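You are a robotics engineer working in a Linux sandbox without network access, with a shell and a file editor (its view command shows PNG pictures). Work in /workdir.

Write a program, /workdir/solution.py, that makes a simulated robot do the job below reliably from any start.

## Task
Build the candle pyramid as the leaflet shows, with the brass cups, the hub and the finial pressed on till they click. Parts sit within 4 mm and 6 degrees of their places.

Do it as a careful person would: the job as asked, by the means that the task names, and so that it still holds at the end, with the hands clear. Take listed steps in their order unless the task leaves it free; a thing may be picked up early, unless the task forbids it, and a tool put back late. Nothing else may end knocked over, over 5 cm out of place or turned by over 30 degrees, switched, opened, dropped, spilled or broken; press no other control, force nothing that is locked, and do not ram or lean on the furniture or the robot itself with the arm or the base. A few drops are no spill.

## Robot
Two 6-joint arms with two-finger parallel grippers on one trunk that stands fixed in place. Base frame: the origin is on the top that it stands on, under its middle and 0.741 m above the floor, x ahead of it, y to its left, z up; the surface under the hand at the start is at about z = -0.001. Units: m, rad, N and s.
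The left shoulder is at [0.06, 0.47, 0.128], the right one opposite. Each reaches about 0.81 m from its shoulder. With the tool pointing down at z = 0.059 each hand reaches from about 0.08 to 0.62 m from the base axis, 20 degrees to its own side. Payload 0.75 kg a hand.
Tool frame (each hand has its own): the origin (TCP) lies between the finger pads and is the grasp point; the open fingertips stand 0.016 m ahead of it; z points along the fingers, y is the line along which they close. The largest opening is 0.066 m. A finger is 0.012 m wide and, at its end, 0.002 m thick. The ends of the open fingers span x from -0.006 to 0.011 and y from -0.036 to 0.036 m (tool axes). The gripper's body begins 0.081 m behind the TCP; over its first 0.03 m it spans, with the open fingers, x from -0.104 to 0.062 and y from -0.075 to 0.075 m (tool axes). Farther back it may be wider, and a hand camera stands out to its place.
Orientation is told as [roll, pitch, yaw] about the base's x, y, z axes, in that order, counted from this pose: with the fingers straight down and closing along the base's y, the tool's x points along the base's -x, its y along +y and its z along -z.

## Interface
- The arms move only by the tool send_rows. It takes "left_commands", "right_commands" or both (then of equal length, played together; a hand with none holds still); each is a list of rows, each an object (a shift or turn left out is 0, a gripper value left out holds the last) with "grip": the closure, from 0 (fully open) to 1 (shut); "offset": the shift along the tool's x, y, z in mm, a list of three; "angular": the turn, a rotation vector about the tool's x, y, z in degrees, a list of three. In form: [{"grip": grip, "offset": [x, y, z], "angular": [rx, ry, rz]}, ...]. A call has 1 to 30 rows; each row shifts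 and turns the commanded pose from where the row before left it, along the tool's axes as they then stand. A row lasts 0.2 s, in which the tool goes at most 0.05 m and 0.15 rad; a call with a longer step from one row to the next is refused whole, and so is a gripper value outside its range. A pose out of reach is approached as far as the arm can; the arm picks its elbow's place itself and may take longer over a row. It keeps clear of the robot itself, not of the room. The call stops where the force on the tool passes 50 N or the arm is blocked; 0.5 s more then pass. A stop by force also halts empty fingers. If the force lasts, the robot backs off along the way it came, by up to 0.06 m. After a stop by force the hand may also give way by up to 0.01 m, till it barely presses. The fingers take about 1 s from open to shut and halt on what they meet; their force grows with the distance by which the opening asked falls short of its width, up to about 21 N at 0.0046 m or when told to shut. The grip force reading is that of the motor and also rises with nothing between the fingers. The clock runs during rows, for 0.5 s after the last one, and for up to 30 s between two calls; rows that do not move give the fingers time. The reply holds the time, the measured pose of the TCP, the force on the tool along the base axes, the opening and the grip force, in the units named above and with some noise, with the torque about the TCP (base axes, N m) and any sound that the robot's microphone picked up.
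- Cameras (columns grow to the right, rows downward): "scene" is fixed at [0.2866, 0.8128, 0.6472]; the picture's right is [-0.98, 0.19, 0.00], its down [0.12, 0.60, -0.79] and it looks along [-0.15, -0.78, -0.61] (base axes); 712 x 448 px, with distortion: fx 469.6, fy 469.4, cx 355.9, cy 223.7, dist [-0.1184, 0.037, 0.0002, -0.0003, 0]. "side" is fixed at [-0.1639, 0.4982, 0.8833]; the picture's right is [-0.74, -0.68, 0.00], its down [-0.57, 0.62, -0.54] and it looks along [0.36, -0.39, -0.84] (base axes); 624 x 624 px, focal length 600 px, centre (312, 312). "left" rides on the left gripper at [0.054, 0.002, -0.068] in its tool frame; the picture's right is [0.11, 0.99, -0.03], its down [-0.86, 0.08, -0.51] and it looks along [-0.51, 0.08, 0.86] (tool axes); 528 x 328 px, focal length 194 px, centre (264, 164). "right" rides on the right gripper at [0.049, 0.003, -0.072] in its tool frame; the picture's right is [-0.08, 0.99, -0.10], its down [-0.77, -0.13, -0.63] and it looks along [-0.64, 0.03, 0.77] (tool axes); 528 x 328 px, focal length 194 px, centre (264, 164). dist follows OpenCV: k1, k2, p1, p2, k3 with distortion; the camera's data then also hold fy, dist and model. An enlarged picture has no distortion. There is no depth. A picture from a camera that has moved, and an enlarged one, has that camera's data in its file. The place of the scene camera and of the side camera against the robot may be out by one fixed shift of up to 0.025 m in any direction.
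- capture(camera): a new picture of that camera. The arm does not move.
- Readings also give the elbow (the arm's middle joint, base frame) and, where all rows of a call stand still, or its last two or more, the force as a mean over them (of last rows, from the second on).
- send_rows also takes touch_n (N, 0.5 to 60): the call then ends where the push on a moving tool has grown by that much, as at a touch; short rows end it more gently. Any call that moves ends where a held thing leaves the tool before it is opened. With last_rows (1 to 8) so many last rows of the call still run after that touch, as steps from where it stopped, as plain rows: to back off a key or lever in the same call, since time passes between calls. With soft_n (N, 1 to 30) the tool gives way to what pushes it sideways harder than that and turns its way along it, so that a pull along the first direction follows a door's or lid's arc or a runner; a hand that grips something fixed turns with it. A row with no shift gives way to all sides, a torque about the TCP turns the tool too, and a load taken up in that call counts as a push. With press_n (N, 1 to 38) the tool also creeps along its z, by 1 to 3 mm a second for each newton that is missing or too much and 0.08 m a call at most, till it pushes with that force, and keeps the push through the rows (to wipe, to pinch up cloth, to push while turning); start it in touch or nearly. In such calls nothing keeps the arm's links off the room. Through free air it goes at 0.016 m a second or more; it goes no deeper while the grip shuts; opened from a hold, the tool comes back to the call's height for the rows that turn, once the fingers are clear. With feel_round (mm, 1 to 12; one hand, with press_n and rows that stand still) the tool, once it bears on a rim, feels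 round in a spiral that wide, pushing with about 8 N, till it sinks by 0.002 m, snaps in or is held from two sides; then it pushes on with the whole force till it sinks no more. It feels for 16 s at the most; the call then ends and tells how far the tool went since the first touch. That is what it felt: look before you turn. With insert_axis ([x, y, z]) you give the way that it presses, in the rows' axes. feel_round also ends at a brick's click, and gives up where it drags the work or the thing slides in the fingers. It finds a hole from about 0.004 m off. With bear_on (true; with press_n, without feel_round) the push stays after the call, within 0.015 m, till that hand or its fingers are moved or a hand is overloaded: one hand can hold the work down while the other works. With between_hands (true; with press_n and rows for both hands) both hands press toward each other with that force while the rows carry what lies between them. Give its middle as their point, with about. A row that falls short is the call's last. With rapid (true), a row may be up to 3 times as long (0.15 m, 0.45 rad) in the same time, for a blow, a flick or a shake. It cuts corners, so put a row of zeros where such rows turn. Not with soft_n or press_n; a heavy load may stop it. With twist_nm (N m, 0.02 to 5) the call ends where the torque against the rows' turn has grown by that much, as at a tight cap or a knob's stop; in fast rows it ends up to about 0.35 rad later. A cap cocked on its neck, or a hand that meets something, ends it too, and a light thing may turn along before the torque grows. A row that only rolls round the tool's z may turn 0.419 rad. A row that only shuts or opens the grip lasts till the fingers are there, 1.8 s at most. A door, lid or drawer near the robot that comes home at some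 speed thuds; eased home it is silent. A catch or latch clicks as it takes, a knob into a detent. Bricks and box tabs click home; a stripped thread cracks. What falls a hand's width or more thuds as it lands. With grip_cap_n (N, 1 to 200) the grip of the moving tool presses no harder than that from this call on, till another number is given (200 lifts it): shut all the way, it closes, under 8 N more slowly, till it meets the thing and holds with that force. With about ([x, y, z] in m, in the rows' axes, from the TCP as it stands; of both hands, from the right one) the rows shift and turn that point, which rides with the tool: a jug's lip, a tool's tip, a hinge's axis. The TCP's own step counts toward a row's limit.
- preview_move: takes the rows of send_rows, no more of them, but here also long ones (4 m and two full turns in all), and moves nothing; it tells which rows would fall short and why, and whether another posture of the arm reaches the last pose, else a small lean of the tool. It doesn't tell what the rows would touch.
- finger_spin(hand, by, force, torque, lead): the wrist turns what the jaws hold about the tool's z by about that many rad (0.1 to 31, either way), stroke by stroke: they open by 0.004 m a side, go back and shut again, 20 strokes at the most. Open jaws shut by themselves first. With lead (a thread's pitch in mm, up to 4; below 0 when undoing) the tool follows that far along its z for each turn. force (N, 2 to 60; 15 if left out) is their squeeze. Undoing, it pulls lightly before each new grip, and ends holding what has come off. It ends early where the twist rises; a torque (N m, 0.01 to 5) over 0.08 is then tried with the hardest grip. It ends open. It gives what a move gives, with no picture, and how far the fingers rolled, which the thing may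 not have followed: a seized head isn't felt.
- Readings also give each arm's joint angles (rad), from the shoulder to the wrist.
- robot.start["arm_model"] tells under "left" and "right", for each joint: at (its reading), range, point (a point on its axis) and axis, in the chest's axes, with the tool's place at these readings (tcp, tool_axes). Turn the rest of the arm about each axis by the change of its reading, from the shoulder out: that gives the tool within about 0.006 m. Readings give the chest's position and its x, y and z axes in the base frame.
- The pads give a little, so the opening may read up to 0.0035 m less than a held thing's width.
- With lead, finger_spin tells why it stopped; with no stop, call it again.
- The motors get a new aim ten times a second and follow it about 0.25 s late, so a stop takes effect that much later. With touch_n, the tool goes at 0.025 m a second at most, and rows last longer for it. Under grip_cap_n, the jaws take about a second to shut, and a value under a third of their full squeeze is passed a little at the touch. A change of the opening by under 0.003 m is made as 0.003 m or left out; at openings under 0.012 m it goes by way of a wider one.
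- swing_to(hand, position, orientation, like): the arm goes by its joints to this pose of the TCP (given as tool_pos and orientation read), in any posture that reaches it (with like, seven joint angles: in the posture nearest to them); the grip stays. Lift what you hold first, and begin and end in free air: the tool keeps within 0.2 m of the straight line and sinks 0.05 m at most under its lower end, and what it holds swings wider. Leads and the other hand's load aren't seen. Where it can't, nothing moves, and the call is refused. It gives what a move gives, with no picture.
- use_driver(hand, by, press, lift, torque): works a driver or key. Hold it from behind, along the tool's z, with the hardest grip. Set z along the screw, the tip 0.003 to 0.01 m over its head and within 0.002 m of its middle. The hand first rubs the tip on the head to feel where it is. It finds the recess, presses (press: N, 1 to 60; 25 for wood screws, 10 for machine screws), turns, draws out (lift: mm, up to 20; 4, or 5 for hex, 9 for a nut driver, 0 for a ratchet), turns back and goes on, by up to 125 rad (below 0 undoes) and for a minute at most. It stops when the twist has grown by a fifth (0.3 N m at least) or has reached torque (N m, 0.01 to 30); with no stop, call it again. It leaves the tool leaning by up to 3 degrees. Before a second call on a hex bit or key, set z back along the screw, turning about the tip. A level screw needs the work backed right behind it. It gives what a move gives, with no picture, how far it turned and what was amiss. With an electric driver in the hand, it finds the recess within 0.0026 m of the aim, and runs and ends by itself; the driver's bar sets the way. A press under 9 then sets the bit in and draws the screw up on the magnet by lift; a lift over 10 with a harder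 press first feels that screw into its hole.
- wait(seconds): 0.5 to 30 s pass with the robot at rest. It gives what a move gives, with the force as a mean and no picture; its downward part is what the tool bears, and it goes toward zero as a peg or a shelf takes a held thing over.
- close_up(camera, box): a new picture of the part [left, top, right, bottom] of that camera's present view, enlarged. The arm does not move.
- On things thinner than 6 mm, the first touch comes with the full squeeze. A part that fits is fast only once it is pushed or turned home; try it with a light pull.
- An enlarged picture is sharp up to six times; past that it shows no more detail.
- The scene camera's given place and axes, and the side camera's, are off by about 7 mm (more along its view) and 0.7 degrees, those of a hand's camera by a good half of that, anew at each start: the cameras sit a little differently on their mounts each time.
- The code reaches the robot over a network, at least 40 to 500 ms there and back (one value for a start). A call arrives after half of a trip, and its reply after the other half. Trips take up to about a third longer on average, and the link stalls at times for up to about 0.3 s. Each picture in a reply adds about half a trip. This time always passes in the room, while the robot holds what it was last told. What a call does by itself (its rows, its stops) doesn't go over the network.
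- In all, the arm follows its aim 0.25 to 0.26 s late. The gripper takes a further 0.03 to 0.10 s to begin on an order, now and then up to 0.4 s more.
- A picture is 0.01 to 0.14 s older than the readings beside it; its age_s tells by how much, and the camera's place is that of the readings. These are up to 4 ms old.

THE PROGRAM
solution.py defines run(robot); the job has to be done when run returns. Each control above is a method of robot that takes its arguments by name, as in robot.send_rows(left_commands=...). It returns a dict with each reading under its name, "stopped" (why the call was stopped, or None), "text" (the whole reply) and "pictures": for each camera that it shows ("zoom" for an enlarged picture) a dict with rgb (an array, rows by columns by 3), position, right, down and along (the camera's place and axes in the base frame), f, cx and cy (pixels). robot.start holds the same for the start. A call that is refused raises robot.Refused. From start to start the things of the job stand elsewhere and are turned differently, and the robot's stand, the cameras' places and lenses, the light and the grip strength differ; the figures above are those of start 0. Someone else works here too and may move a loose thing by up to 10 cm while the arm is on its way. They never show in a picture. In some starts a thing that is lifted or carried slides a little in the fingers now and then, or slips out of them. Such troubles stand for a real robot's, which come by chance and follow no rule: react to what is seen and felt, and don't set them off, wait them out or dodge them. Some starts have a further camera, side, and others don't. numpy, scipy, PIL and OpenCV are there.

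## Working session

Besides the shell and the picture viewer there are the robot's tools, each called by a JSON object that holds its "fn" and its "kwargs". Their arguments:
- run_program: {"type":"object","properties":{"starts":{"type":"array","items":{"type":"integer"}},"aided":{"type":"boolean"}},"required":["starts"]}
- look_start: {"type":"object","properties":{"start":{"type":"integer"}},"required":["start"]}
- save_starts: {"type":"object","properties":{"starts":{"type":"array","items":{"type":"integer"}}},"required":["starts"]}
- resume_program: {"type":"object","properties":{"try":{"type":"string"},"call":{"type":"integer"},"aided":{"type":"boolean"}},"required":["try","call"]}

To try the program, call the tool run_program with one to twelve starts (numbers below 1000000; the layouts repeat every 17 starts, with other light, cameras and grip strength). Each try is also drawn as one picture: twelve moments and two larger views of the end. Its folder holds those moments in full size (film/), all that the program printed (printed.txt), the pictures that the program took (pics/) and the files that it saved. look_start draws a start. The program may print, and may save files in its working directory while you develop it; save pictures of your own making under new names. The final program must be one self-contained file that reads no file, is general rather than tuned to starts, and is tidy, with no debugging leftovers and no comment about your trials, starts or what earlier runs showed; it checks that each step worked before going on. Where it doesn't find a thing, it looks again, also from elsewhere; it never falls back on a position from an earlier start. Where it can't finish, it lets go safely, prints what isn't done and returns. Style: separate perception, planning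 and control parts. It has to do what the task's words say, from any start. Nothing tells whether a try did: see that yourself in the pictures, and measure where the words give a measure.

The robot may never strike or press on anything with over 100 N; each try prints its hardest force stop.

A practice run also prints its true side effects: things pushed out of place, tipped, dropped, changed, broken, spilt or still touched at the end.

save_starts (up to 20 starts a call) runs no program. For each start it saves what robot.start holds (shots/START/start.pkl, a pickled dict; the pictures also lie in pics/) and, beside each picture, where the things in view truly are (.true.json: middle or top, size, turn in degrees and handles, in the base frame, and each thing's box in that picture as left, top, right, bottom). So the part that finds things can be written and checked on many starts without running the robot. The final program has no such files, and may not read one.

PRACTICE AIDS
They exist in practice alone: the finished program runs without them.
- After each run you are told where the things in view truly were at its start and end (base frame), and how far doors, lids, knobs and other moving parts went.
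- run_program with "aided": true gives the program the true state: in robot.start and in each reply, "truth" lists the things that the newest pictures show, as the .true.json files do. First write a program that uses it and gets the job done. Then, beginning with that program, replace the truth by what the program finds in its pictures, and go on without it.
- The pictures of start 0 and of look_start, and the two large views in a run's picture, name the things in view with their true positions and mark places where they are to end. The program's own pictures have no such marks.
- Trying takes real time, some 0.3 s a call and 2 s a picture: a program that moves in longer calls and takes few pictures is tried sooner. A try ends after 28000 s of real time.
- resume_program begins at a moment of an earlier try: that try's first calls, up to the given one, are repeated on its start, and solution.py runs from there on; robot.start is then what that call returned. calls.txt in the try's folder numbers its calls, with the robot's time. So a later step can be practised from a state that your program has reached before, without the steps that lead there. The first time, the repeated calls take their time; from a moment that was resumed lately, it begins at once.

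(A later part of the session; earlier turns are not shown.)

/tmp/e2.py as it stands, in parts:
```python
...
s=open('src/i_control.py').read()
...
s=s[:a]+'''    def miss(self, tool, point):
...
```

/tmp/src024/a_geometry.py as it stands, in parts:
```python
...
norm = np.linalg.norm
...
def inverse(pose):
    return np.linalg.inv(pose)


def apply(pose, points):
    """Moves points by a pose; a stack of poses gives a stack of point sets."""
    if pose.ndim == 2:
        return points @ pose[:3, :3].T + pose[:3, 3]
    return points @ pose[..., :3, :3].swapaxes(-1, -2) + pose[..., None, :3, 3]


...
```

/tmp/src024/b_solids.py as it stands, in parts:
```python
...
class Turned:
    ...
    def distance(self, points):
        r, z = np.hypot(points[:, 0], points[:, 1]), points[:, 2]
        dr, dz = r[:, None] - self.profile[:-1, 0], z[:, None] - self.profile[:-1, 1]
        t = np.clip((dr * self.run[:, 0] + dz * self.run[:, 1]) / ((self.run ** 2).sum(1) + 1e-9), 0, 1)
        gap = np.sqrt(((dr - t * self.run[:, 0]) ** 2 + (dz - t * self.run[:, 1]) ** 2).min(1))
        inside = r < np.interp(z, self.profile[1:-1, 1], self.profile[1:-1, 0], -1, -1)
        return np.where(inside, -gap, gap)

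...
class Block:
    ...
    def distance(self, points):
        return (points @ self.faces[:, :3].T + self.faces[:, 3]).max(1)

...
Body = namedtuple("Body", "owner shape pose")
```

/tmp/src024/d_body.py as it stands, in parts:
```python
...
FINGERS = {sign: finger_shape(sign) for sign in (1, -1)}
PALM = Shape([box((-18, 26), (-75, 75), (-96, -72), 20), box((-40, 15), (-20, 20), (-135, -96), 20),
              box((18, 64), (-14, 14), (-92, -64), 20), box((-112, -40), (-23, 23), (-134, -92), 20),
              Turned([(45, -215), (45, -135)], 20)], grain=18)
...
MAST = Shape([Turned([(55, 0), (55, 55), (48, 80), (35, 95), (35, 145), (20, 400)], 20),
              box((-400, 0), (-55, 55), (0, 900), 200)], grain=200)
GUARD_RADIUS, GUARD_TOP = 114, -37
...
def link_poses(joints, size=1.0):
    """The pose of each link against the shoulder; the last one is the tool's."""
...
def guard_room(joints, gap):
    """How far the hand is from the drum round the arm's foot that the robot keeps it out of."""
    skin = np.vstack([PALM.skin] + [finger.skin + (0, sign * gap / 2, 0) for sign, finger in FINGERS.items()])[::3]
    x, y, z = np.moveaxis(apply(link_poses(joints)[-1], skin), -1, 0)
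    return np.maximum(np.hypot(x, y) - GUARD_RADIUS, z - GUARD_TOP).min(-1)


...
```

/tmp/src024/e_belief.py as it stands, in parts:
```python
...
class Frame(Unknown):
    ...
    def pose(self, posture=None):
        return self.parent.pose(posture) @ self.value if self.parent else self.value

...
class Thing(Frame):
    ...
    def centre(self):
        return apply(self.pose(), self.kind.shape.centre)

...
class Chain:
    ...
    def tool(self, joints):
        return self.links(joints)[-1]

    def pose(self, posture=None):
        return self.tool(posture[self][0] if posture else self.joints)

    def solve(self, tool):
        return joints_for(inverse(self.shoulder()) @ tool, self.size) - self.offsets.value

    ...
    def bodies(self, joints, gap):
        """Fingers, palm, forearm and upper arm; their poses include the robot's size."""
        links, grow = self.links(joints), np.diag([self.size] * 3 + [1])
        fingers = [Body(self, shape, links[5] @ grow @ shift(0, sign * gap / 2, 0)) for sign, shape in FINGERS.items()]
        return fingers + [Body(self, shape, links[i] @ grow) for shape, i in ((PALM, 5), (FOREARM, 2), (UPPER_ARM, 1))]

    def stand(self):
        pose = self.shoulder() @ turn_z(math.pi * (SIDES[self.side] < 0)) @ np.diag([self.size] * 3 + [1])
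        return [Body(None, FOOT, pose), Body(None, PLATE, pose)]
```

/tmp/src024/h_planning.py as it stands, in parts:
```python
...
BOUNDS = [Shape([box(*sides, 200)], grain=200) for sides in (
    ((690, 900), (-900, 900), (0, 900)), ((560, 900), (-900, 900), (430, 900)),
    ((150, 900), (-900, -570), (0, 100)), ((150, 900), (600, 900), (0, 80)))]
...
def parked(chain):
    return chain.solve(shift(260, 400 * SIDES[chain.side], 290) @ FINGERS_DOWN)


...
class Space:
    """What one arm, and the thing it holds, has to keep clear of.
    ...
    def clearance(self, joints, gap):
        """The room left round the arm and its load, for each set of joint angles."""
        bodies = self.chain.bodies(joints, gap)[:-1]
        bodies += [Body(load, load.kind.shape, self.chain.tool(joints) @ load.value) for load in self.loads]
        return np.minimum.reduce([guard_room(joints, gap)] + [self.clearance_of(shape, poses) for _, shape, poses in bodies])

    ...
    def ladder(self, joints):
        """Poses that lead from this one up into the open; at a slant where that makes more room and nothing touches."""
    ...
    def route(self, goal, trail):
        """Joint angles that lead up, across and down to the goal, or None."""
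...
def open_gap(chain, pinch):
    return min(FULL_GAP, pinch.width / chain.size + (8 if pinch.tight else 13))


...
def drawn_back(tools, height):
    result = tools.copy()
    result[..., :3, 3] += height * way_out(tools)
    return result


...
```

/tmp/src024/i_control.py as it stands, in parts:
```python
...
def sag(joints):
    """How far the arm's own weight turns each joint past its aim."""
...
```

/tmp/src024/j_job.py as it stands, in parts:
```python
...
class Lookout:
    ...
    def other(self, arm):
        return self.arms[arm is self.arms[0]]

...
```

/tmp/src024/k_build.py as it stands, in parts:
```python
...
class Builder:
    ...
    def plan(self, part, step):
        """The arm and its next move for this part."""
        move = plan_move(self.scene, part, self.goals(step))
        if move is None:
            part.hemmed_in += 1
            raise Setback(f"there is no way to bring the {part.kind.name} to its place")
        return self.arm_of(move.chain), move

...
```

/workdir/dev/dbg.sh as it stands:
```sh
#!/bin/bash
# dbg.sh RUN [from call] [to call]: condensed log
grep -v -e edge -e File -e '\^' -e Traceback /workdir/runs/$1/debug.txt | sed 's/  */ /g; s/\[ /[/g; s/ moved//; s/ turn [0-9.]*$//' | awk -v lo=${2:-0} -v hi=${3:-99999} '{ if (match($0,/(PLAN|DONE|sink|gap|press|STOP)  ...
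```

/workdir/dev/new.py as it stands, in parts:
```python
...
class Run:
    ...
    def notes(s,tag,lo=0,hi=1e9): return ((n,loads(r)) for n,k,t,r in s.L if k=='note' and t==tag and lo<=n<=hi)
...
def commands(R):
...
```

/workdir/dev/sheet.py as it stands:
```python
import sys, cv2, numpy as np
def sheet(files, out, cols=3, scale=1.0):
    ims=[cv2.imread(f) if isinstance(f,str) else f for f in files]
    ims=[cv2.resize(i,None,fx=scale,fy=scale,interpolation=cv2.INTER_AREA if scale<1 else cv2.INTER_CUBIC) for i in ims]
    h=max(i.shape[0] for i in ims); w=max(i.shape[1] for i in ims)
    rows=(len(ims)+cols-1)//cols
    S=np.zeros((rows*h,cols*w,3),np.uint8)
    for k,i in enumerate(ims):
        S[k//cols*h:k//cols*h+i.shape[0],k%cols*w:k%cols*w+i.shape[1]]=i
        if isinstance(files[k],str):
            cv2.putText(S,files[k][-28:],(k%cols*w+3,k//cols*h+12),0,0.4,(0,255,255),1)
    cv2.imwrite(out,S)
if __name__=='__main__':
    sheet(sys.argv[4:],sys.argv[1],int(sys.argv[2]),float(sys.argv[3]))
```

```bash
cd /workdir && cat dev/new.py dev/noway.py; cat src/d_*.py
```

```text
import glob,pickle,sys,os
sys.path.insert(0,'/workdir/dev')
for _f in sorted(glob.glob('/workdir/src/*.py'))+['/workdir/dev/tail.py']: exec(compile(open(_f).read(),_f,'exec'))
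from sheet import sheet
loads=_loads
class Run:
    def __init__(s,name):
        s.dir=glob.glob(f'/workdir/runs/{name}')[0];s.L=[];f=open(s.dir+'/log.pkl','rb')
        while True:
            try:s.L.append(pickle.load(f))
            except Exception:break
        F=sorted(glob.glob(s.dir+'/pics/*.png'),key=lambda x:int(x.split('/')[-1].split('_')[0]));N=[n for n,k,t,r in s.L if k in('capture','close_up')]
        s.files=dict(zip(N,F[len(F)-len(N):]))
    def notes(s,tag,lo=0,hi=1e9): return ((n,loads(r)) for n,k,t,r in s.L if k=='note' and t==tag and lo<=n<=hi)
    def fill(s,p):
        p.bgr=cv2.imread(s.files[p.n]);p.raw=cv2.GaussianBlur(np.float32(p.bgr[...,::-1]),(0,0),.7);p.bgr=np.uint8(np.clip(p.bgr*p.chain.gain[::-1],0,255));p.ridge_maps={};return p
def draw(p,items,screens=[],z=1,text=''):
    im=cv2.resize(p.bgr,None,fx=z,fy=z,interpolation=cv2.INTER_CUBIC if z>=1 else cv2.INTER_AREA)
    for o,shape,pose in items:
        O=Outline(p,shape,pose,[b for b in screens if b.owner is not o],4/z)
        for u,k in zip(O.pixels,O.sorts): cv2.circle(im,tuple(((u+.5)*z*16-8).astype(int)),11,[(255,255,0),(255,0,255),(0,255,255)][k],-1,cv2.LINE_AA,4)
    cv2.putText(im,f'{p.n} {text}',(3,14),0,.45,(0,255,255),1);return im
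def commands(R):
    C={h:read_tool(R.L[0][3],h) for h in SIDES}
    for n,k,t,r in R.L:
        if k=='swing_to':
            h=t['hand'];C[h]=read_tool({h+'_orientation':t['orientation'],h+'_tool_pos':t['position']},h)
        elif k=='send_rows':
            h=[x for x in t if 'commands' in x][0][:-9]
            for row in t[h+'_commands']: C[h]=C[h]@nudge(np.r_[row['offset'],np.array(row['angular'])*DEG])
            if r['stopped']: C[h]=read_tool(r,h)
        else: continue
        yield n,h,joints_for(C[h]),joints_for(read_tool(r,h)),r
from mock import *
def limit(S,c,j):
    o=[];other=[x for x in S.chains if x is not c][0];L=[t for t in S.things if t.parent is c]
    mine=c.bodies(j,c.gap)[:4]+[Body(t,t.kind.shape,c.tool(j)@t.value) for t in L]
    for i,(_,sh,p) in enumerate(mine):
        P=apply(p,sh.skin);o+=[(round(float(P[:,2].min())),'table',i)]+[(round(float(s.distance(apply(inverse(q),P)).min())),(w.kind.name if isinstance(w,Thing) else w if isinstance(w,str) else 'arm') if w else 'stand',i) for w,s,q in S.bodies(*L)+c.stand()+other.bodies(other.joints,66)+[Body('mast',MAST,np.eye(4))]+[Body('bound',b,np.eye(4)) for b in BOUNDS]]
    return min(o+[(round(float(guard_room(j,c.gap))),'guard',0)])
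seen=[0]
@new._wrap(Arm,'go')
def _(f,s,goal):
    arm=s;goals=[goal]
    if f(s,goal):return True
    if 'face' not in [x.name for x in traceback.extract_stack()] or np.allclose(goal,parked(s.chain)):
        seen[0]+=1
        if seen[0]<2:
            c=arm.chain;sp=Space(s.scene,c);print(' from',[x.name for x in traceback.extract_stack()[-7:-2]],len(goals))
            for j in (c.joints,*goals[:1]):
                r,room=sp.ladder(j);print('  ',j.round(2),c.tool(j)[:3,3].round(),c.tool(r[-1])[:3,3].round(),np.round(room),limit(s.scene,c,j),limit(s.scene,c,r[-1]))
                P=np.linspace(r[-1],np.r_[parked(c)[:5],j[5]],30);cl=sp.clearance(P,c.gap);print('     to park',cl.min().round(),cl.argmin(),limit(s.scene,c,P[cl.argmin()]))
for lay in sys.argv[1:]:
    B=make(lay);B.lookout.calibrate=B.lookout.survey=int;seen[0]=0;print(lay)
    try:B.build()
    except Exception:pass


# ======================================================================================
# The robot's body, in its own millimetres.
# ======================================================================================

SIDES = {"left": 1, "right": -1}
JOINT_AXES = (2, 1, 1, 2, 1, 2)
JOINT_PLACES = np.array([(0, 0, 0), (0, 0, 0), (59.6, 0, 300), (0, 0, 200), (0, 0, 100), (0, 0, 199.7)])
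JOINT_RANGE = np.array([(-2.4, -1.5, 0.5, -2.2, 0.3, -2.9), (2.4, 1.15, 2.95, 2.2, 2.15, 2.9)])
JOINT_RESERVE = np.array([(-0.3, -0.2, -0.2, -0.3, -0.15, -0.14), (0.3, 0.07, 0.15, 0.3, 0.05, 0.14)])
FINGERS_DOWN = turn_y(math.pi)
PINCH_POINT = np.array([2.5, 0, 11])
FINGERTIP = np.array([2.5, 0, 16])
FULL_GAP = 66


def finger_shape(sign):
    sections = ((16.5, (-6, 11), (0, 2.5)), (-35, (-24, 24), (4.5, 26)), (-50, (-27, 27), (5.5, 27)),
                (-72, (-19, 19), (5.5, 28)))
    return Shape([Block([(x, sign * y, z) for z, xs, ys in sections for x in xs for y in ys], 20)], grain=7)


FINGERS = {sign: finger_shape(sign) for sign in (1, -1)}
PALM = Shape([box((-18, 26), (-75, 75), (-96, -72), 20), box((-40, 15), (-20, 20), (-135, -96), 20),
              box((18, 64), (-14, 14), (-92, -64), 20), box((-112, -40), (-23, 23), (-134, -92), 20),
              Turned([(45, -215), (45, -135)], 20)], grain=18)
FOREARM = Shape([Turned([(42, -30), (42, 300)], 20)], grain=35)
UPPER_ARM = Shape([box((-35, 35), (-45, 45), (0, 325), 20)], grain=35)
FOOT = Shape([Turned([(75, -140), (75, -45), (62, -45), (62, 45)], 20)], grain=35)
PLATE = Shape([box((-105, 105), (-105, 215), (-140, -121), 20), Turned([(100, -140), (100, -112)], 20)], grain=35)
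MAST = Shape([Turned([(55, 0), (55, 55), (48, 80), (35, 95), (35, 145), (20, 400)], 20),
              box((-400, 0), (-55, 55), (0, 900), 200)], grain=200)
GUARD_RADIUS, GUARD_TOP = 114, -37


def shoulder_of(side):
    return np.array([60, 470 * SIDES[side], 128.0])


def link_poses(joints, size=1.0):
    """The pose of each link against the shoulder; the last one is the tool's."""
    poses = []
    for i, (axis, place) in enumerate(zip(JOINT_AXES, JOINT_PLACES)):
        step = turn_about(axis, joints[..., i])
        step[..., :3, 3] = place * size
        poses.append(poses[-1] @ step if poses else step)
    return poses


def joints_for(tool, size=1.0):
    """The joint angles that give these tool poses against the shoulder; beyond reach, those of the stretched arm."""
    wrist = tool[..., :3, 3] / size - JOINT_PLACES[5, 2] * tool[..., :3, 2]
    upper, lower, span = norm(JOINT_PLACES[2]), JOINT_PLACES[3:5, 2].sum(), norm(wrist, axis=-1)
    crook = math.atan2(JOINT_PLACES[2, 0], JOINT_PLACES[2, 2])
    span = np.clip(span, 10, upper + lower - 1e-3)
    waist = np.arctan2(wrist[..., 1], wrist[..., 0])
    shoulder = (np.arctan2(norm(wrist[..., :2], axis=-1), wrist[..., 2]) - crook
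                - np.arccos((upper ** 2 + span ** 2 - lower ** 2) / (2 * upper * span)))
    elbow = crook + np.arccos((span ** 2 - upper ** 2 - lower ** 2) / (2 * upper * lower))
    rest = (turn_z(waist) @ turn_y(shoulder + elbow)).swapaxes(-1, -2) @ tool
    return np.stack([waist, shoulder, elbow, np.arctan2(rest[..., 1, 2], rest[..., 0, 2]),
                     np.arccos(np.clip(rest[..., 2, 2], -1, 1)), np.arctan2(rest[..., 2, 1], -rest[..., 2, 0])], -1)


def in_range(joints, reserve=0.0):
    low, high = JOINT_RANGE + reserve * JOINT_RESERVE
    wrist_reach = 59.6 * np.cos(joints[..., 1]) + 300 * (np.sin(joints[..., 1]) + np.sin(joints[..., 1] + joints[..., 2]))
    return ((joints > low) & (joints < high)).all(-1) & (wrist_reach > 115 - 25 * reserve)


def guard_room(joints, gap):
    """How far the hand is from the drum round the arm's foot that the robot keeps it out of."""
    skin = np.vstack([PALM.skin] + [finger.skin + (0, sign * gap / 2, 0) for sign, finger in FINGERS.items()])[::3]
    x, y, z = np.moveaxis(apply(link_poses(joints)[-1], skin), -1, 0)
    return np.maximum(np.hypot(x, y) - GUARD_RADIUS, z - GUARD_TOP).min(-1)


def read_tool(reply, side):
    """The tool's pose against its shoulder, as the motors tell it."""
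    roll, pitch, yaw = reply[f"{side}_orientation"]
    place = 1000 * np.array(reply[f"{side}_tool_pos"]) - shoulder_of(side)
    return shift(*place) @ turn_z(yaw) @ turn_y(pitch) @ turn_x(roll) @ FINGERS_DOWN


def read_camera(data, side):
    """A hand camera's pose against its shoulder, as the motors tell it."""
    left, _, right = np.linalg.svd(np.array([data["right"], data["down"], data["along"]]).T)
    pose = shift(*(1000 * np.array(data["position"]) - shoulder_of(side)))
    pose[:3, :3] = left @ right
    return pose
```

View /workdir/runs/024_start35/film.png

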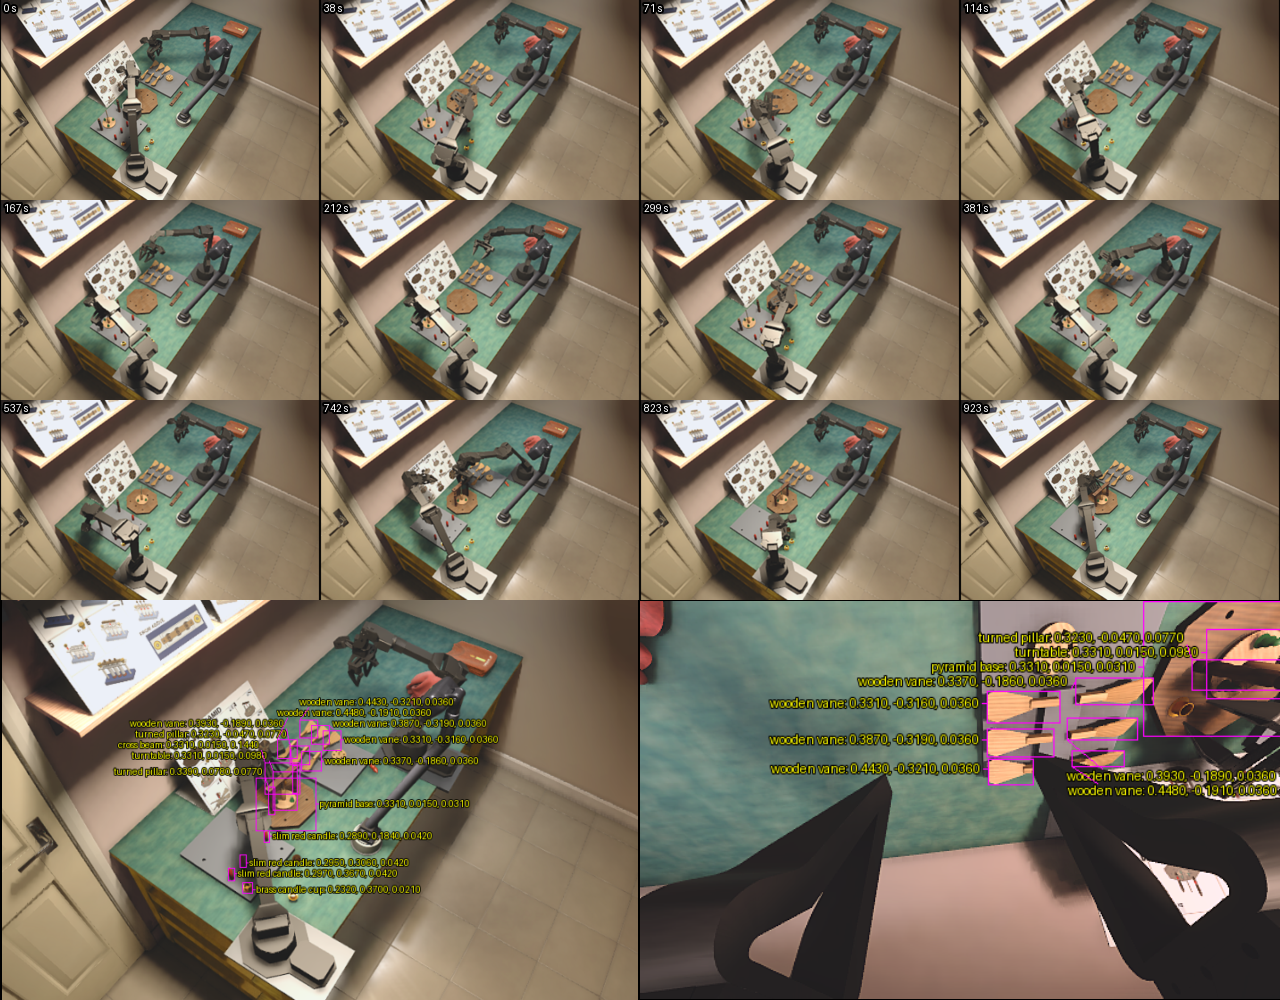

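```bash
cd /workdir/dev && cat > lim.py <<'E'
from new import *
def limit(S,c,j):
    o=[];other=[x for x in S.chains if x is not c][0];L=[t for t in S.things if t.parent is c]
    mine=c.bodies(j,c.gap)[:4]+[Body(t,t.kind.shape,c.tool(j)@t.value) for t in L]
    for i,(_,sh,p) in enumerate(mine):
        P=apply(p,sh.skin);o+=[(round(float(P[:,2].min())),'table',i)]+[(round(float(s.distance(apply(inverse(q),P)).min())),(w.kind.name if isinstance(w,Thing) else w if isinstance(w,str) else 'arm') if w else 'stand',i) for w,s,q in S.bodies(*L)+c.stand()+other.bodies(other.joints,66)+[Body('mast',MAST,np.eye(4))]+[Body('bound',b,np.eye(4)) for b in BOUNDS]]
    return sorted(o+[(round(float(guard_room(j,c.gap))),'guard',0)])[:2]
E
cat > t10.py <<'E'
from lim import *
R=Run(sys.argv[1]);n=int(sys.argv[2])
m,B=list(R.notes('state',n,n))[0]
for arm in B.arms:
    c=arm.chain;sp=Space(B.scene,c)
    r,room=sp.ladder(c.joints)
    print(c.side,c.gap)
    for j,x in zip(r,room): print(' ',j.round(2),c.tool(j)[:3,3].round(),round(x),limit(B.scene,c,j))
    print(' trail')
    for j in arm.trail[::-1][:8]: print(' ',j.round(2),c.tool(j)[:3,3].round(),sp.clearance(j[None],c.gap).round(),limit(B.scene,c,j))
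    print(sp.route(parked(c),arm.trail) is not None)
E
python t10.py 024_start35 400
```

```text
left 34.0
  [-0.82  0.9   0.83 -0.69  1.28  1.53] [360. -43.  62.] -3 [(1, 'beam', 2), (10, 'cup', 0)]
 trail
  [-0.82  0.93  0.77 -0.69  1.31  1.52] [362. -46.  61.] [1.] [(5, 'beam', 2), (9, 'cup', 1)]
  [-0.8   1.01  0.63 -0.68  1.38  1.48] [377. -46.  62.] [9.] [(9, 'cup', 1), (16, 'beam', 2)]
  [-0.77  1.    0.57 -0.68  1.45  1.47] [388. -35.  81.] [37.] [(26, 'beam', 2), (33, 'cup', 1)]
  [-0.77  1.02  0.42 -0.68  1.54  1.39] [388. -35. 111.] [38.] [(30, 'beam', 2), (39, 'beam', 1)]
  [-0.8   0.86  0.63 -0.68  1.49  1.39] [363. -35. 142.] [18.] [(18, 'beam', 1), (29, 'turntable', 1)]
  [-0.75  0.92  0.41 -0.69  1.64  1.32] [381. -16. 173.] [40.] [(37, 'beam', 1), (49, 'turntable', 1)]
  [-0.79  0.76  0.57 -0.68  1.61  1.29] [349. -16. 211.] [40.] [(39, 'turntable', 1), (48, 'beam', 1)]
  [-2.03 -0.37  2.14  0.63  1.65 -2.08] [ 79. 242. 206.] [40.] [(103, 'guard', 0), (115, 'mast', 2)]
False
right 66.0
  [ 0.23 -0.43  1.73  0.    1.82  0.25] [ 260. -400.  291.] 40 [(175, 'bound', 1), (181, 'stand', 1)]
  [ 0.23 -0.42  1.67  0.    1.87  0.25] [ 260. -400.  306.] 40 [(190, 'bound', 1), (191, 'stand', 1)]
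  [ 0.23 -0.38  1.55  0.    1.96  0.25] [ 260. -400.  331.] 40 [(194, 'bound', 2), (205, 'stand', 3)]
  [ 0.23 -0.34  1.39  0.    2.07  0.25] [ 260. -400.  361.] 40 [(194, 'bound', 2), (206, 'stand', 3)]
  [ 0.2  -0.19  1.13  0.    2.18  0.22] [ 286. -400.  392.] 40 [(168, 'bound', 2), (209, 'stand', 3)]
  [ 0.2  -0.24  1.13  0.    2.18  0.22] [ 273. -403.  402.] 40 [(184, 'bound', 2), (209, 'stand', 3)]
  [ 0.2  -0.3   1.13  0.    2.18  0.22] [ 257. -406.  415.] 40 [(206, 'bound', 2), (208, 'stand', 3)]
  [ 0.2  -0.35  1.13  0.    2.18  0.22] [ 240. -409.  426.] 40 [(206, 'stand', 3), (228, 'bound', 2)]
 trail
  [ 0.23 -0.43  1.73  0.    1.82  0.25] [ 260. -400.  290.] [40.] [(174, 'bound', 1), (180, 'stand', 1)]
  [ 0.42  0.38  1.72  0.96  1.27 -0.98] [ 359. -150.  104.] [25.] [(25, 'vane', 1), (25, 'vane', 1)]
  [ 0.42  0.39  1.72  0.96  1.27 -0.98] [ 359. -150.  103.] [24.] [(24, 'vane', 1), (25, 'vane', 1)]
  [ 0.23 -0.43  1.73  0.    1.82  0.26] [ 260. -400.  291.] [40.] [(175, 'bound', 1), (181, 'stand', 1)]
  [ 0.23 -0.43  1.73  0.    1.82  0.25] [ 260. -400.  290.] [40.] [(174, 'bound', 1), (180, 'stand', 1)]
  [1.04 0.61 0.75 0.05 1.6  2.77] [309.   8. 199.] [-26.] [(-1, 'arm', 0), (28, 'arm', 2)]
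  [1.04 0.59 0.83 0.05 1.53 2.76] [309.   8. 184.] [-32.] [(-7, 'arm', 0), (16, 'arm', 2)]
  [1.04 0.66 0.65 0.06 1.67 2.77] [310.   9. 199.] [-26.] [(-1, 'arm', 0), (31, 'arm', 2)]
True
```

```bash
cd /workdir && grep -n "Trying" runs/024_start48/debug.txt | head -3; dev/dbg.sh 024_start48 1130 | tail -40
```

```text
278:Trying again, as the left arm does not follow.
281:Trying again, as the left arm does not follow.
689:Trying again, as the right arm does not follow.
 PLAN 1130 finial right (0, 27.5) lean 24/70 seat [256. 38. 171.]
Trying again, as the right arm does not follow.
 see finial [1136, 1140] q=0.79 [-0.1 -0.1 -0. ] tilt 89.3
 PLAN 1140 finial right (0, 27.5) lean 24/70 seat [256. 38. 171.]
Trying again, as the right arm does not follow.
 see finial [1146, 1150] q=0.86 [-0. 0.3 0.3] tilt 89.3
 PLAN 1150 finial right (0, 27.5) lean 24/70 seat [256. 38. 171.]
Trying again, as the right arm does not follow.
 see finial [1155, 1159] q=0.76 [0.2 -0. -0.5] tilt 88.9
 PLAN 1159 finial right (0, 27.5) lean 23/70 seat [256. 38. 171.]
Trying again, as the right arm does not follow.
 see finial [1165, 1168] q=0.82 [-0.1 -0.2 0.1] tilt 89.2
 PLAN 1168 finial right (0, 27.5) lean 24/71 seat [256. 38. 171.]
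Giving up, as the right arm does not follow. Not done: finial.
calls 1172 cpu 71
 {'swing_to': array([180. , 131.71]), 'send_rows': array([783. , 1481.79]), 'close_up': array([209. , 99.7])}
```

```bash
cd /workdir/dev && cat > d7.py <<'E'
"""d7.py RUN...: replies where the arm did not follow"""
from new import *
import re
for name in sys.argv[1:]:
    R=Run(name);print(name);k=0
    for n,h,c,m,r in commands(R):
        lag=norm((link_poses(c)[-1]-link_poses(m-sag(m))[-1])[:3,3]);F=norm(r[h+'_contact_force'])
        if 'out of reach' in r['text'] or lag>25+3*F:
            k+=1
            if k<6: print(n,h,c.round(2),m.round(2),link_poses(c)[-1][:3,3].round(),'lag %.0f F %.0f'%(lag,F),'guard %.0f'%guard_room(c,1000*r[h+'_finger_gap']),[l[:260] for l in r['text'].split('\n') if 'reach' in l])
E
python d7.py 024_start48 024_start42
```

```text
024_start48
480 left [-1.29  0.03  2.42  0.26  1.42  0.22] [-1.29 -0.09  2.37  0.26  1.58  0.26] [  86. -114.  -78.] lag 44 F 2 guard -7 ["left hand out of reach, approached as far as the arm can: row 20 (row 20: the arm would meet the robot's body; short by 0.015 m and 0.0 rad)"]
489 left [-1.29  0.    2.41  0.26  1.45  0.24] [-1.29 -0.09  2.36  0.26  1.59  0.27] [  86. -114.  -69.] lag 37 F 1 guard -7 ["left hand out of reach, approached as far as the arm can: row 27 (row 27: the arm would meet the robot's body; short by 0.005 m and 0.0 rad)"]
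1085 right [ 1.74 -0.25  2.55 -0.25  1.15  1.86] [ 1.74 -0.29  2.53 -0.24  1.2   1.83] [ 19. 157. -80.] lag 12 F 1 guard -4 ["right hand out of reach, approached as far as the arm can: row 4 (row 4: the arm would meet the robot's body; short by 0.004 m and 0.0 rad)"]
1095 right [ 1.74 -0.25  2.55 -0.25  1.15  1.86] [ 1.73 -0.29  2.53 -0.23  1.2   1.83] [ 19. 154. -81.] lag 14 F 1 guard -7 ["right hand out of reach, approached as far as the arm can: row 10 (row 10: the arm would meet the robot's body; short by 0.004 m and 0.0 rad)"]
1105 right [ 1.74 -0.25  2.55 -0.25  1.15  1.86] [ 1.73 -0.28  2.53 -0.24  1.2   1.83] [ 20. 154. -81.] lag 13 F 1 guard -7 ["right hand out of reach, approached as far as the arm can: row 15 (row 15: the arm would meet the robot's body; short by 0.003 m and 0.0 rad)"]
024_start42
550 left [-1.18 -0.22  2.75  0.48  0.53  1.55] [-1.18 -0.35  2.72  0.38  0.67  1.67] [ 115. -158. -133.] lag 29 F 1 guard -6 []
577 left [-1.18 -0.21  2.76  0.47  0.52  1.54] [-1.18 -0.35  2.73  0.38  0.68  1.66] [ 112. -158. -135.] lag 32 F 2 guard -8 []
604 left [-1.18 -0.23  2.76  0.43  0.52  1.58] [-1.18 -0.34  2.72  0.39  0.67  1.65] [ 109. -157. -134.] lag 31 F 1 guard -10 []
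632 left [-1.18 -0.26  2.79  0.46  0.52  1.56] [-1.18 -0.35  2.72  0.39  0.67  1.65] [ 109. -151. -133.] lag 33 F 2 guard -11 []
```

```bash
cd /workdir/dev && cat > t11.py <<'E'
from lim import *
R=Run(sys.argv[1])
for n in map(int,sys.argv[2:]):
  m,(B,part,step)=list(R.notes('plan',n-12,n))[-1]
  arm,mv=B.plan(part,step);c=arm.chain;tool=part.pose()@mv.hold
  print(m,part.kind.name,part.centre().round(),c.side,'hemmed',part.hemmed_in,'setb',part.setbacks,open_gap(c,mv.pinch),tool[:3,:3].round(2).T.tolist())
  for h in (0,12,25):
    j=c.solve(drawn_back(tool,h))
    o=[]
    for jj in (j,j-sag(j)):
      for g in (open_gap(c,mv.pinch),66):
        skin = np.vstack([PALM.skin] + [finger.skin + (0, sign * g / 2, 0) for sign, finger in FINGERS.items()])
        x, y, z = apply(link_poses(jj)[-1], skin).T;d=np.maximum(np.hypot(x, y) - GUARD_RADIUS, z - GUARD_TOP)
        o.append((round(float(guard_room(jj,g))),round(d.min()),skin[d.argmin()].round().tolist()))
    print('  ',h,j.round(2),o)
E
python t11.py 024_start48 480 1085; python t11.py 024_start42 550; cd ..;dev/dbg.sh 024_start42 535 660 | head -60
```

```text
478 cup [142. 374.  12.] left hemmed 0 setb 0 26.951614939800166 [[-0.0, 0.76, 0.65], [1.0, -0.0, 0.0], [0.0, 0.65, -0.76]]
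   0 [-1.29  0.11  2.44  0.27  1.32  0.21] [(6, 4, [11.0, -16.0, 16.0]), (-6, -8, [11.0, -36.0, 16.0]), (8, 7, [11.0, -16.0, 16.0]), (-4, -5, [11.0, -36.0, 16.0])]
   12 [-1.29  0.07  2.43  0.26  1.36  0.22] [(6, 4, [11.0, -16.0, 16.0]), (-6, -8, [11.0, -36.0, 16.0]), (8, 7, [11.0, -16.0, 16.0]), (-4, -6, [11.0, -36.0, 16.0])]
   25 [-1.29  0.03  2.42  0.26  1.41  0.23] [(6, 4, [11.0, -16.0, 16.0]), (-6, -8, [11.0, -36.0, 16.0]), (8, 7, [11.0, -16.0, 16.0]), (-4, -6, [11.0, -36.0, 16.0])]
1082 finial [ 100. -332.   26.] right hemmed 0 setb 0 30.318249385915706 [[-0.93, -0.16, -0.32], [-0.08, 0.96, -0.26], [0.35, -0.22, -0.91]]
   0 [ 1.74 -0.2   2.61 -0.26  1.04  1.9 ] [(3, 2, [14.0, -41.0, -35.0]), (-14, -15, [14.0, -59.0, -35.0]), (5, 4, [14.0, -41.0, -35.0]), (-12, -13, [14.0, -59.0, -35.0])]
   12 [ 1.74 -0.23  2.58 -0.25  1.1   1.88] [(6, 5, [14.0, -41.0, -35.0]), (-10, -12, [21.0, -59.0, -35.0]), (8, 8, [14.0, -41.0, -35.0]), (-7, -10, [14.0, -59.0, -35.0])]
   25 [ 1.74 -0.26  2.55 -0.25  1.15  1.86] [(9, 8, [14.0, -41.0, -35.0]), (-7, -7, [19.0, -55.0, -25.0]), (12, 11, [14.0, -41.0, -35.0]), (-4, -5, [19.0, -55.0, -25.0])]
 PLAN 558 cup left (0, 12.5) lean 18/44 lay-by [405. 440. 2.]
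 see cup [563] q=0.81 [0.1 -0.1 0.4] tilt 108.9
Trying again, as the left arm does not follow.
 see cup [582, 585] q=0.77 [-0.2 0.2 0.1] tilt 108.9
 PLAN 585 cup left (0, 12.5) lean 18/44 lay-by [172. 17. 2.]
 see cup [590] q=0.82 [0.4 -0.3 0.1] tilt 108.9
Trying again, as the left arm does not follow.
 see cup [609, 613] q=0.77 [-0.2 -0. -0.1] tilt 108.8
 PLAN 613 cup left (0, 12.5) lean 18/44 lay-by [112. -148. 2.]
 see cup [617] q=0.82 [0.1 0.1 0.1] tilt 108.8
Trying again, as the left arm does not follow.
 see cup [637, 641] q=0.83 [0.2 0.1 -0.4] tilt 108.8
 PLAN 641 cup left (0, 12.5) lean 8/54 lay-by [382. 437. 2.]
 see cup [646] q=0.79 [-0.2 0.3 0.2] tilt 108.8
 sink 648 +4 left -0.8 z 13.8 [0.2 -0.4] F 1
 gap 653 left nominal 28.1
 see cup [656] q=0.78 [0.4 0.3 0. ] tilt 108.9
 PLAN 656 cup left (0, 12.5) lean 8/54 lay-by [143. 243. 2.]
 see cup [659] q=0.46 [0.7 -0.1 -0. ] tilt 44.6Traceback (most recent call last):
  File "/workdir/dev/t11.py", line 4, in <module>
    m,(B,part,step)=list(R.notes('plan',n-12,n))[-1]
                    ~~~~~~~~~~~~~~~~~~~~~~~~~~~~^^^^
IndexError: list index out of range
```

```bash
cd /workdir/dev && python t11.py 024_start42 558 641; cd ..; awk '/PLAN 558/,/Trying/' runs/024_start42/debug.txt | cut -c1-150; cat > dev/d8.py <<'E'
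"""d8.py RUN lo hi: commands and joints"""
from new import *
R=Run(sys.argv[1]);lo,hi=map(int,sys.argv[2:4])
for n,h,c,m,r in commands(R):
    if lo<=n<=hi: print(n,h,c.round(3),m.round(3),link_poses(m)[-1][:3,3].round(),'F',r[h+'_contact_force'],'guard %.0f %.0f'%tuple(guard_room(x,1000*r[h+'_finger_gap']) for x in(c,m)),[l[:200] for l in r['text'].split('\n') if 'reach' in l or 'short' in l])
E
cd dev; python d8.py 024_start42 560 577
```

```text
558 cup [185. 319.  12.] left hemmed 0 setb 1 37.66941462719611 [[0.95, -0.04, 0.32], [-0.04, -1.0, -0.0], [0.32, -0.01, -0.95]]
   0 [-1.18 -0.32  2.74  0.42  0.63  1.63] [(8, -4, [-18.0, -75.0, -72.0]), (6, -4, [-18.0, -75.0, -72.0]), (9, -2, [-18.0, -75.0, -84.0]), (9, -2, [-18.0, -75.0, -84.0])]
   12 [-1.18 -0.37  2.72  0.37  0.69  1.68] [(15, -4, [-18.0, -75.0, -72.0]), (6, -4, [-18.0, -75.0, -72.0]), (18, -1, [-18.0, -75.0, -72.0]), (9, -1, [-18.0, -75.0, -72.0])]
   25 [-1.18 -0.42  2.7   0.34  0.75  1.72] [(17, 9, [-18.0, -75.0, -72.0]), (6, 6, [-20.0, -61.0, -68.0]), (20, 11, [-18.0, -75.0, -72.0]), (9, 9, [-20.0, -61.0, -68.0])]
641 cup [186. 319.  12.] left hemmed 0 setb 4 37.66738635930122 [[0.95, -0.04, 0.32], [-0.04, -1.0, -0.0], [0.32, -0.01, -0.95]]
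   0 [-1.18 -0.32  2.74  0.41  0.63  1.63] [(8, -4, [-18.0, -75.0, -72.0]), (6, -4, [-18.0, -75.0, -72.0]), (10, -2, [-18.0, -75.0, -84.0]), (9, -2, [-18.0, -75.0, -84.0])]
   12 [-1.18 -0.37  2.72  0.37  0.69  1.68] [(16, -3, [-18.0, -75.0, -72.0]), (6, -3, [-18.0, -75.0, -72.0]), (19, -1, [-18.0, -75.0, -72.0]), (9, -1, [-18.0, -75.0, -72.0])]
   25 [-1.18 -0.42  2.7   0.34  0.75  1.73] [(17, 10, [-18.0, -75.0, -72.0]), (6, 6, [-20.0, -61.0, -68.0]), (21, 11, [-18.0, -75.0, -72.0]), (9, 9, [-20.0, -61.0, -68.0])]
 PLAN 558 cup left (0, 12.5) lean 18/44 lay-by [405. 440.   2.]
   see cup [563] q=0.81 moved [ 0.1 -0.1  0.4] tilt 108.9 turn 0.1
      edge 566 0 [-0.2 -0.1 -2.5] -> [ 0.  -1.2 -7.6] [-0.4 -0.2 -0.2] F [ 0 -1  2]
      edge 567 0 [ 0.  -0.8 -2.5] -> [ 0.  -1.2 -7.6] [-0.4 -0.2 -0.2] F [0 0 2]
      edge 568 0 [ 0.  -0.8 -2.5] -> [ 0.  -1.2 -7.6] [-0.4 -0.2 -0.2] F [0 0 0]
      edge 569 0 [ 0.  -0.8 -2.5] -> [ 0.  -1.2 -7.6] [-0.4 -0.2 -0.2] F [ 1 -1  2]
      edge 570 0 [ 0.  -0.8 -2.5] -> [ 0.  -1.2 -7.6] [-0.4 -0.2 -0.2] F [ 1 -1  1]
      edge 571 0 [ 0.  -0.8 -2.5] -> [ 0.  -1.2 -7.6] [-0.4 -0.2 -0.2] F [ 1 -1  1]
      edge 572 0 [ 0.  -0.6 -2.5] -> [ 0.  -1.2 -7.6] [-0.4 -0.2 -0.2] F [1 0 0]
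      edge 573 0 [ 0.   0.  -2.5] -> [ 0.  -1.2 -7.6] [-0.4 -0.2 -0.2] F [0 0 1]
      edge 574 0 [ 0.   0.  -2.5] -> [ 0.  -1.2 -7.6] [-0.4 -0.2 -0.2] F [1 0 0]
      edge 575 0 [ 0.   0.  -2.5] -> [ 0.  -1.2 -7.6] [-0.4 -0.2 -0.2] F [1 0 1]
      edge 576 0 [ 0.   0.  -2.5] -> [ 0.  -1.2 -7.6] [-0.4 -0.2 -0.2] F [1 0 1]
Trying again, as the left arm does not follow.
560 left [-1.16 -0.48  2.6   0.28  0.89  1.83] [-1.16 -0.48  2.61  0.28  0.9   1.84] [ 118. -163.  -57.] F [0.4, 0.3, 2.0] guard 21 19 []
561 left [-1.19 -0.42  2.7   0.34  0.75  1.72] [-1.19 -0.41  2.7   0.34  0.75  1.72] [ 113. -155.  -91.] F [2.3, -2.1, 0.0] guard 7 5 []
562 left [-1.19 -0.42  2.7   0.34  0.75  1.72] [-1.19 -0.41  2.7   0.34  0.75  1.72] [ 112. -156.  -92.] F [0.2, -2.0, 0.5] guard 18 16 []
564 left [-1.19 -0.42  2.69  0.34  0.75  1.72] [-1.19 -0.41  2.7   0.34  0.75  1.72] [ 112. -156.  -92.] F [-1.0, -0.5, -1.4] guard 20 16 []
565 left [-1.18 -0.35  2.72  0.39  0.67  1.66] [-1.18 -0.35  2.72  0.38  0.68  1.67] [ 114. -155. -106.] F [-0.7, -0.7, 1.7] guard 16 16 []
566 left [-1.18 -0.34  2.73  0.39  0.66  1.65] [-1.18 -0.35  2.73  0.39  0.68  1.66] [ 114. -154. -106.] F [0.4, -0.7, 1.7] guard 14 15 []
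567 left [-1.18 -0.33  2.73  0.4   0.65  1.64] [-1.18 -0.35  2.73  0.39  0.68  1.66] [ 114. -154. -106.] F [0.4, -0.5, 1.7] guard 12 15 []
568 left [-1.18 -0.32  2.73  0.41  0.63  1.63] [-1.18 -0.35  2.73  0.39  0.68  1.66] [ 114. -154. -106.] F [-0.3, 0.3, 0.5] guard 9 15 []
569 left [-1.18 -0.3   2.73  0.41  0.62  1.62] [-1.18 -0.35  2.73  0.39  0.68  1.66] [ 114. -154. -106.] F [1.3, -0.9, 1.8] guard 7 15 []
570 left [-1.18 -0.29  2.73  0.42  0.61  1.61] [-1.18 -0.35  2.73  0.39  0.68  1.66] [ 114. -154. -106.] F [0.9, -0.8, 1.0] guard 4 15 []
571 left [-1.18 -0.28  2.73  0.42  0.59  1.61] [-1.18 -0.35  2.73  0.39  0.68  1.66] [ 114. -154. -106.] F [1.1, -0.7, 0.9] guard 2 15 []
572 left [-1.18 -0.27  2.74  0.43  0.58  1.6 ] [-1.18 -0.35  2.73  0.39  0.68  1.66] [ 114. -154. -106.] F [1.1, -0.2, 0.1] guard -1 15 []
573 left [-1.18 -0.25  2.74  0.44  0.57  1.59] [-1.18 -0.35  2.73  0.39  0.68  1.66] [ 114. -154. -106.] F [0.4, 0.4, 0.9] guard -3 15 []
574 left [-1.18 -0.24  2.75  0.45  0.56  1.57] [-1.18 -0.35  2.73  0.39  0.68  1.66] [ 114. -154. -106.] F [0.8, 0.0, 0.5] guard -5 15 []
575 left [-1.18 -0.23  2.75  0.45  0.54  1.56] [-1.18 -0.35  2.73  0.39  0.68  1.66] [ 114. -154. -106.] F [0.6, -0.3, 1.1] guard -7 15 []
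576 left [-1.18 -0.22  2.75  0.46  0.53  1.55] [-1.18 -0.35  2.73  0.39  0.68  1.66] [ 114. -154. -106.] F [1.3, -0.1, 0.6] guard -7 15 []
577 left [-1.18 -0.21  2.76  0.47  0.52  1.54] [-1.18 -0.35  2.73  0.39  0.68  1.66] [ 114. -154. -106.] F [0.9, 0.6, 1.1] guard -8 15 []
```

```bash
cd /workdir && for r in 36 37 42; do echo == $r; dev/dbg.sh 024_start$r | grep -B6 -A12 "STOP"; done
```

```text
== 36
 PLAN 160 turntable left (0, 100) lean 0/0 seat [274. 27. 22.]
 see turntable [165] q=0.76 [-0. 0.1 -0.1] tilt 0.2
 sink 167 +6 left -0.3 z 116.0 [0.5 0.5] F 1
 gap 174 left nominal 4.8
 see turntable [176] q=0.74 [0.2 0.4 0.8] tilt 0.6
 PLAN 176 turntable left (0, 100) lean 0/1 seat [274. 27. 22.]
 STOP 177 stopped in row 4 (left hand): the held thing left the tool; the commanded pose is now the measured one
Trying again, as stopped in row 4 (left hand): the held thing left the tool; the commanded pose is now the measured one.
 gap 178 left nominal 0.0
 finds turntable 189 [(367, 286, 89, 0)]
 see turntable [192, 195] q=0.81 [-0.1 0.1 0.2] tilt 0.1
 PLAN 195 turntable left (0, 100) lean 0/0 seat [274. 26. 22.]
 see turntable [200] q=0.80 [-0.1 -0.1 -0.1] tilt 0.0
 sink 202 +4 left -0.1 z 116.1 [-0. -0.] F 1
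 gap 207 left nominal 4.8
 see turntable [210] q=0.27 [0. 0. 0.] tilt 0.2
 see turntable [210] q=0.74 [0.3 0.2 -30.2] tilt 0.6
 PLAN 210 turntable left (0, 100) lean 0/0 seat [274. 26. 22.]
 see turntable [213] q=0.69 [0.5 0.1 -5.3] tilt 0.4
== 37
 see finial [1125] q=0.95 [-0.3 -0.5 1.9] tilt 0.9
 STAMP 1125
 see finial [1127] q=0.95 [0.2 -0.1 -0. ] tilt 0.9
 sink 1130 +9 left 3.8 z 211.1 [-0.5 -1.1] F 6
 SOUND 1144 heard snap
 sink 1139 +5 left 6.8 z 207.3 [0.3 -0.4] F 18
 STOP 1145 stopped in row 3 (right hand): the held thing left the tool; the commanded pose is now the measured one
 DONE 1145 finial [0.2 0.1 1.8 0.2 -0. 0. ]
Trying again, as stopped in row 3 (right hand): the held thing left the tool; the commanded pose is now the measured one.
 see base [1151, 1156] q=0.86 [0.4 0.9 0.3] tilt 0.0
 see base [1151, 1156] q=0.86 [-0. -0. 0.] tilt 0.0
 see hub [1163, 1166] q=0.83 [-0.9 1.4 0.6] tilt 1.2
 see finial [1169, 1172] q=0.91 [-0.2 -0.2 -0.5] tilt 1.1
 DONE 1172 finial [-0. 0.1 -0.5 -0.1 -0.2 0. ]
calls 1174 cpu 78
 {'swing_to': array([164. , 107.79]), 'send_rows': array([808. , 1380.26]), 'close_up': array([202. , 72.73])}
== 42
 PLAN 314 beam right (0, 8.5) lean 3/10 seat [354. -28. 131.]
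 see beam [319] q=0.92 [-0.1 -0.1 0.1] tilt 7.5
 sink 321 +4 left 0.1 z 17.4 [0.4 -0.2] F 1
 gap 326 right nominal 21.2
 see beam [328] q=0.87 [-0.1 -0.1 -0.2] tilt 7.6
 PLAN 328 beam right (0, 8.5) lean 3/10 seat [354. -28. 131.]
 STOP 329 stopped in row 9 (right hand): the held thing left the tool; the commanded pose is now the measured one
Trying again, as stopped in row 9 (right hand): the held thing left the tool; the commanded pose is now the measured one.
 gap 330 right nominal 0.0
 finds beam 342 [(121, -144, 16, 10)]
 see beam [345, 348] q=0.88 [0.2 -0.1 0.5] tilt 10.6
 PLAN 348 beam right (0, 8.5) lean 7/10 seat [354. -28. 131.]
 see beam [352] q=0.93 [0.1 0.1 -0.1] tilt 10.5
 sink 354 +4 left 0.1 z 18.7 [-1.1 0.3] F 1
 gap 359 right nominal 21.2
 see beam [361] q=0.86 [-0.2 0.3 -0.1] tilt 10.6
 PLAN 361 beam right (0, 8.5) lean 7/9 seat [354. -28. 131.]
 see beam [363] q=0.89 [0. -0. 0.] tilt 0.5
 see turntable [364] q=0.65 [-0. -0. -0.1] tilt 0.1
```

```bash
cd /workdir && dev/dbg.sh 024_start36 | grep -B8 -A6 "no free way" ; echo; dev/dbg.sh 024_start36 1290
```

```text
 sink 1172 +2 left 0.4 z 6.6 [2.1 1.3] F 1
 see vane [1180, 1184] q=0.81 [-0.9 -0.1 -1. ] tilt 29.5
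 PLAN 1184 vane right (7, 20) lean 38/38 lay-by [96. 176. 1.]
 see vane [1188] q=0.76 [-0.3 -0.3 0.1] tilt 29.6
 sink 1190 +5 left -0.4 z 17.2 [0.2 -0.4] F 1
 gap 1196 right nominal 9.1
 see vane [1198] q=0.78 [-0.4 -0. 0.8] tilt 29.9
 PLAN 1198 vane right (7, 20) lean 38/38 lay-by [96. 176. 1.]
Trying again, as the right arm finds no free way.
 gap 1199 right nominal 9.1
 PLAN 1199 vane right (7, 20) lean 38/38 lay-by [96. 161. 1.]
Trying again, as the right arm finds no free way.
 gap 1200 right nominal 9.1
 see vane [1202] q=0.83 [-0.1 -0.1 0.2] tilt 29.7
 sink 1204 +2 left 0.2 z 6.4 [0.1 0.2] F 3
 see vane [1212, 1215] q=0.84 [-0.6 -0.9 -1.5] tilt 29.7
 PLAN 1215 vane right (7, 20) lean 27/42 lay-by [105. 243. 2.]
 see vane [1219] q=0.91 [-0.1 -0.1 0.3] tilt 29.7

 PLAN 1295 finial right (0, 27.5) lean 0/1 lay-by [405. -433. 9.]
 see finial [1300] q=0.85 [-0.1 0.2 -0.1] tilt 88.8
 sink 1302 +4 left -0.4 z 6.4 [-0.4 -0.4] F 2
 gap 1307 right nominal 16.2
 see finial [1309] q=0.81 [-0.2 0.3 0.4] tilt 88.3
 PLAN 1309 finial right (0, 27.5) lean 1/1 lay-by [405. -433. 9.]
 see finial [1312] q=0.85 [0.1 0. -0.1] tilt 89.0
 sink 1314 +2 left -0.3 z 8.6 [0.2 0.8] F 1
 see finial [1322, 1325] q=0.87 [0.6 -0.1 -1.1] tilt 88.9
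 PLAN 1325 finial right (0, 27.5) lean 38/50 seat [275. 23. 170.]
 see finial [1330] q=0.88 [-0.4 0.5 -0.2] tilt 89.2
 sink 1332 +4 left -0.5 z 7.6 [0.3 -0. ] F 0
 gap 1337 right nominal 16.2
 see finial [1340] q=0.88 [0.2 -0.1 0.4] tilt 89.4
 PLAN 1340 finial right (0, 27.5) lean 39/50 seat [275. 23. 170.]
 see finial [1343] q=0.64 [-1.1 1.7 0.3] tilt 5.0
 see hub [1344] q=0.63 [-0.5 0.3 -0.1] tilt 1.4
 spread 0.83
 see hub [1348] q=0.77 [0.2 -0. 0.3] tilt 1.1
 see finial [1348] q=0.29 [0. 0. 0.] tilt 5.1
 spread 0.54
 sink 1352 +6 left 5.3 z 189.8 [1.5 -0.3] F 12
 see finial [1360] q=0.74 [-0.2 0.7 0.2] tilt 3.5
 sink 1361 +7 left 5.7 z 190.2 [1.3 0.3] F 11
 see finial [1370] q=0.74 [0.2 0.1 0.1] tilt 1.9
 sink 1371 +5 left 5.8 z 190.2 [1.3 -1.3] F 9
 see finial [1378] q=0.74 [0.1 -0. 0. ] tilt 2.0
 sink 1379 +5 left 6.1 z 190.5 [0.7 -1.9] F 11
 see finial [1386] q=0.75 [0.1 0. -0. ] tilt 2.2
 sink 1387 +6 left 5.7 z 190.2 [0.7 -1.6] F 10
 see finial [1395] q=0.77 [0.2 -0.1 -0. ] tilt 1.8
 sink 1396 +7 left 6.0 z 190.5 [0.2 0.1] F 12
 see finial [1405] q=0.76 [0.1 0.1 -0.1] tilt 2.3
Trying again, as the finial does not go in.
 gap 1406 right nominal 15.9
 see base [1410, 1414] q=0.87 [-0.1 1.3 0.1] tilt 0.1
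 see base [1410, 1414] q=0.87 [-0. 0. 0.] tilt 0.1
 see hub [1417, 1421] q=0.75 [-0.7 -1.4 0.2] tilt 1.0
 PLAN 1421 finial right (0, 27.5) lean 0/44 seat [274. 23. 171.]
 see finial [1427] q=0.69 [-0.1 -0.1 -0.1] tilt 0.5
 see hub [1428] q=0.72 [0.1 -0.1 -0.6] tilt 1.0
 spread 0.58
 spread 0.58
 sink 1430 +4 left -0.6 z 183.6 [-0.8 -0.3] F 2
 sink 1434 +5 left 16.2 z 181.3 [-0. 0.6] F 13
 see finial [1443] q=0.94 [0.2 -0.7 1.3] tilt 1.1
 STAMP 1443
 see finial [1448] q=0.90 [-0.1 0.2 0.3] tilt 1.0
 sink 1451 +8 left 5.0 z 211.8 [0.2 -0.5] F 7
 SOUND 1466 heard snap
 sink 1459 +7 left 8.1 z 208.5 [0.5 -0.5] F 23
 see finial [1471] q=0.87 [0.3 -0.4 0.8] tilt 0.8
 DONE 1471 finial [-0. 0.1 0.8 0.2 -0.1 0. ]
calls 1472 cpu 101
 {'swing_to': array([190. , 125.93]), 'send_rows': array([1042. , 1872.82]), 'close_up': array([240. , 85.72])}
```

```bash
cd /workdir/dev && cat t6.py && python t6.py 024_start36 176 210 213 1343 1344 1348 1360 1427 1428
```

```text
from new import *
R=Run(sys.argv[1]);want=[int(x) for x in sys.argv[2:]];ims={}
for n,(S,th,P,q) in R.notes('observed',min(want),max(want)+12):
    for p in P:
        if p.n in want:
            R.fill(p);B=[Body(t,t.kind.shape,t.pose(p.posture)) for t in S.things if not t.lost]
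            ims[p.n]=draw(p,B,B,1,'%s %s'%(p.chain.side,p.pose()[:3,3].round()))
sheet([ims[k] for k in sorted(ims)],'/workdir/view/t6.png',3,1)
```

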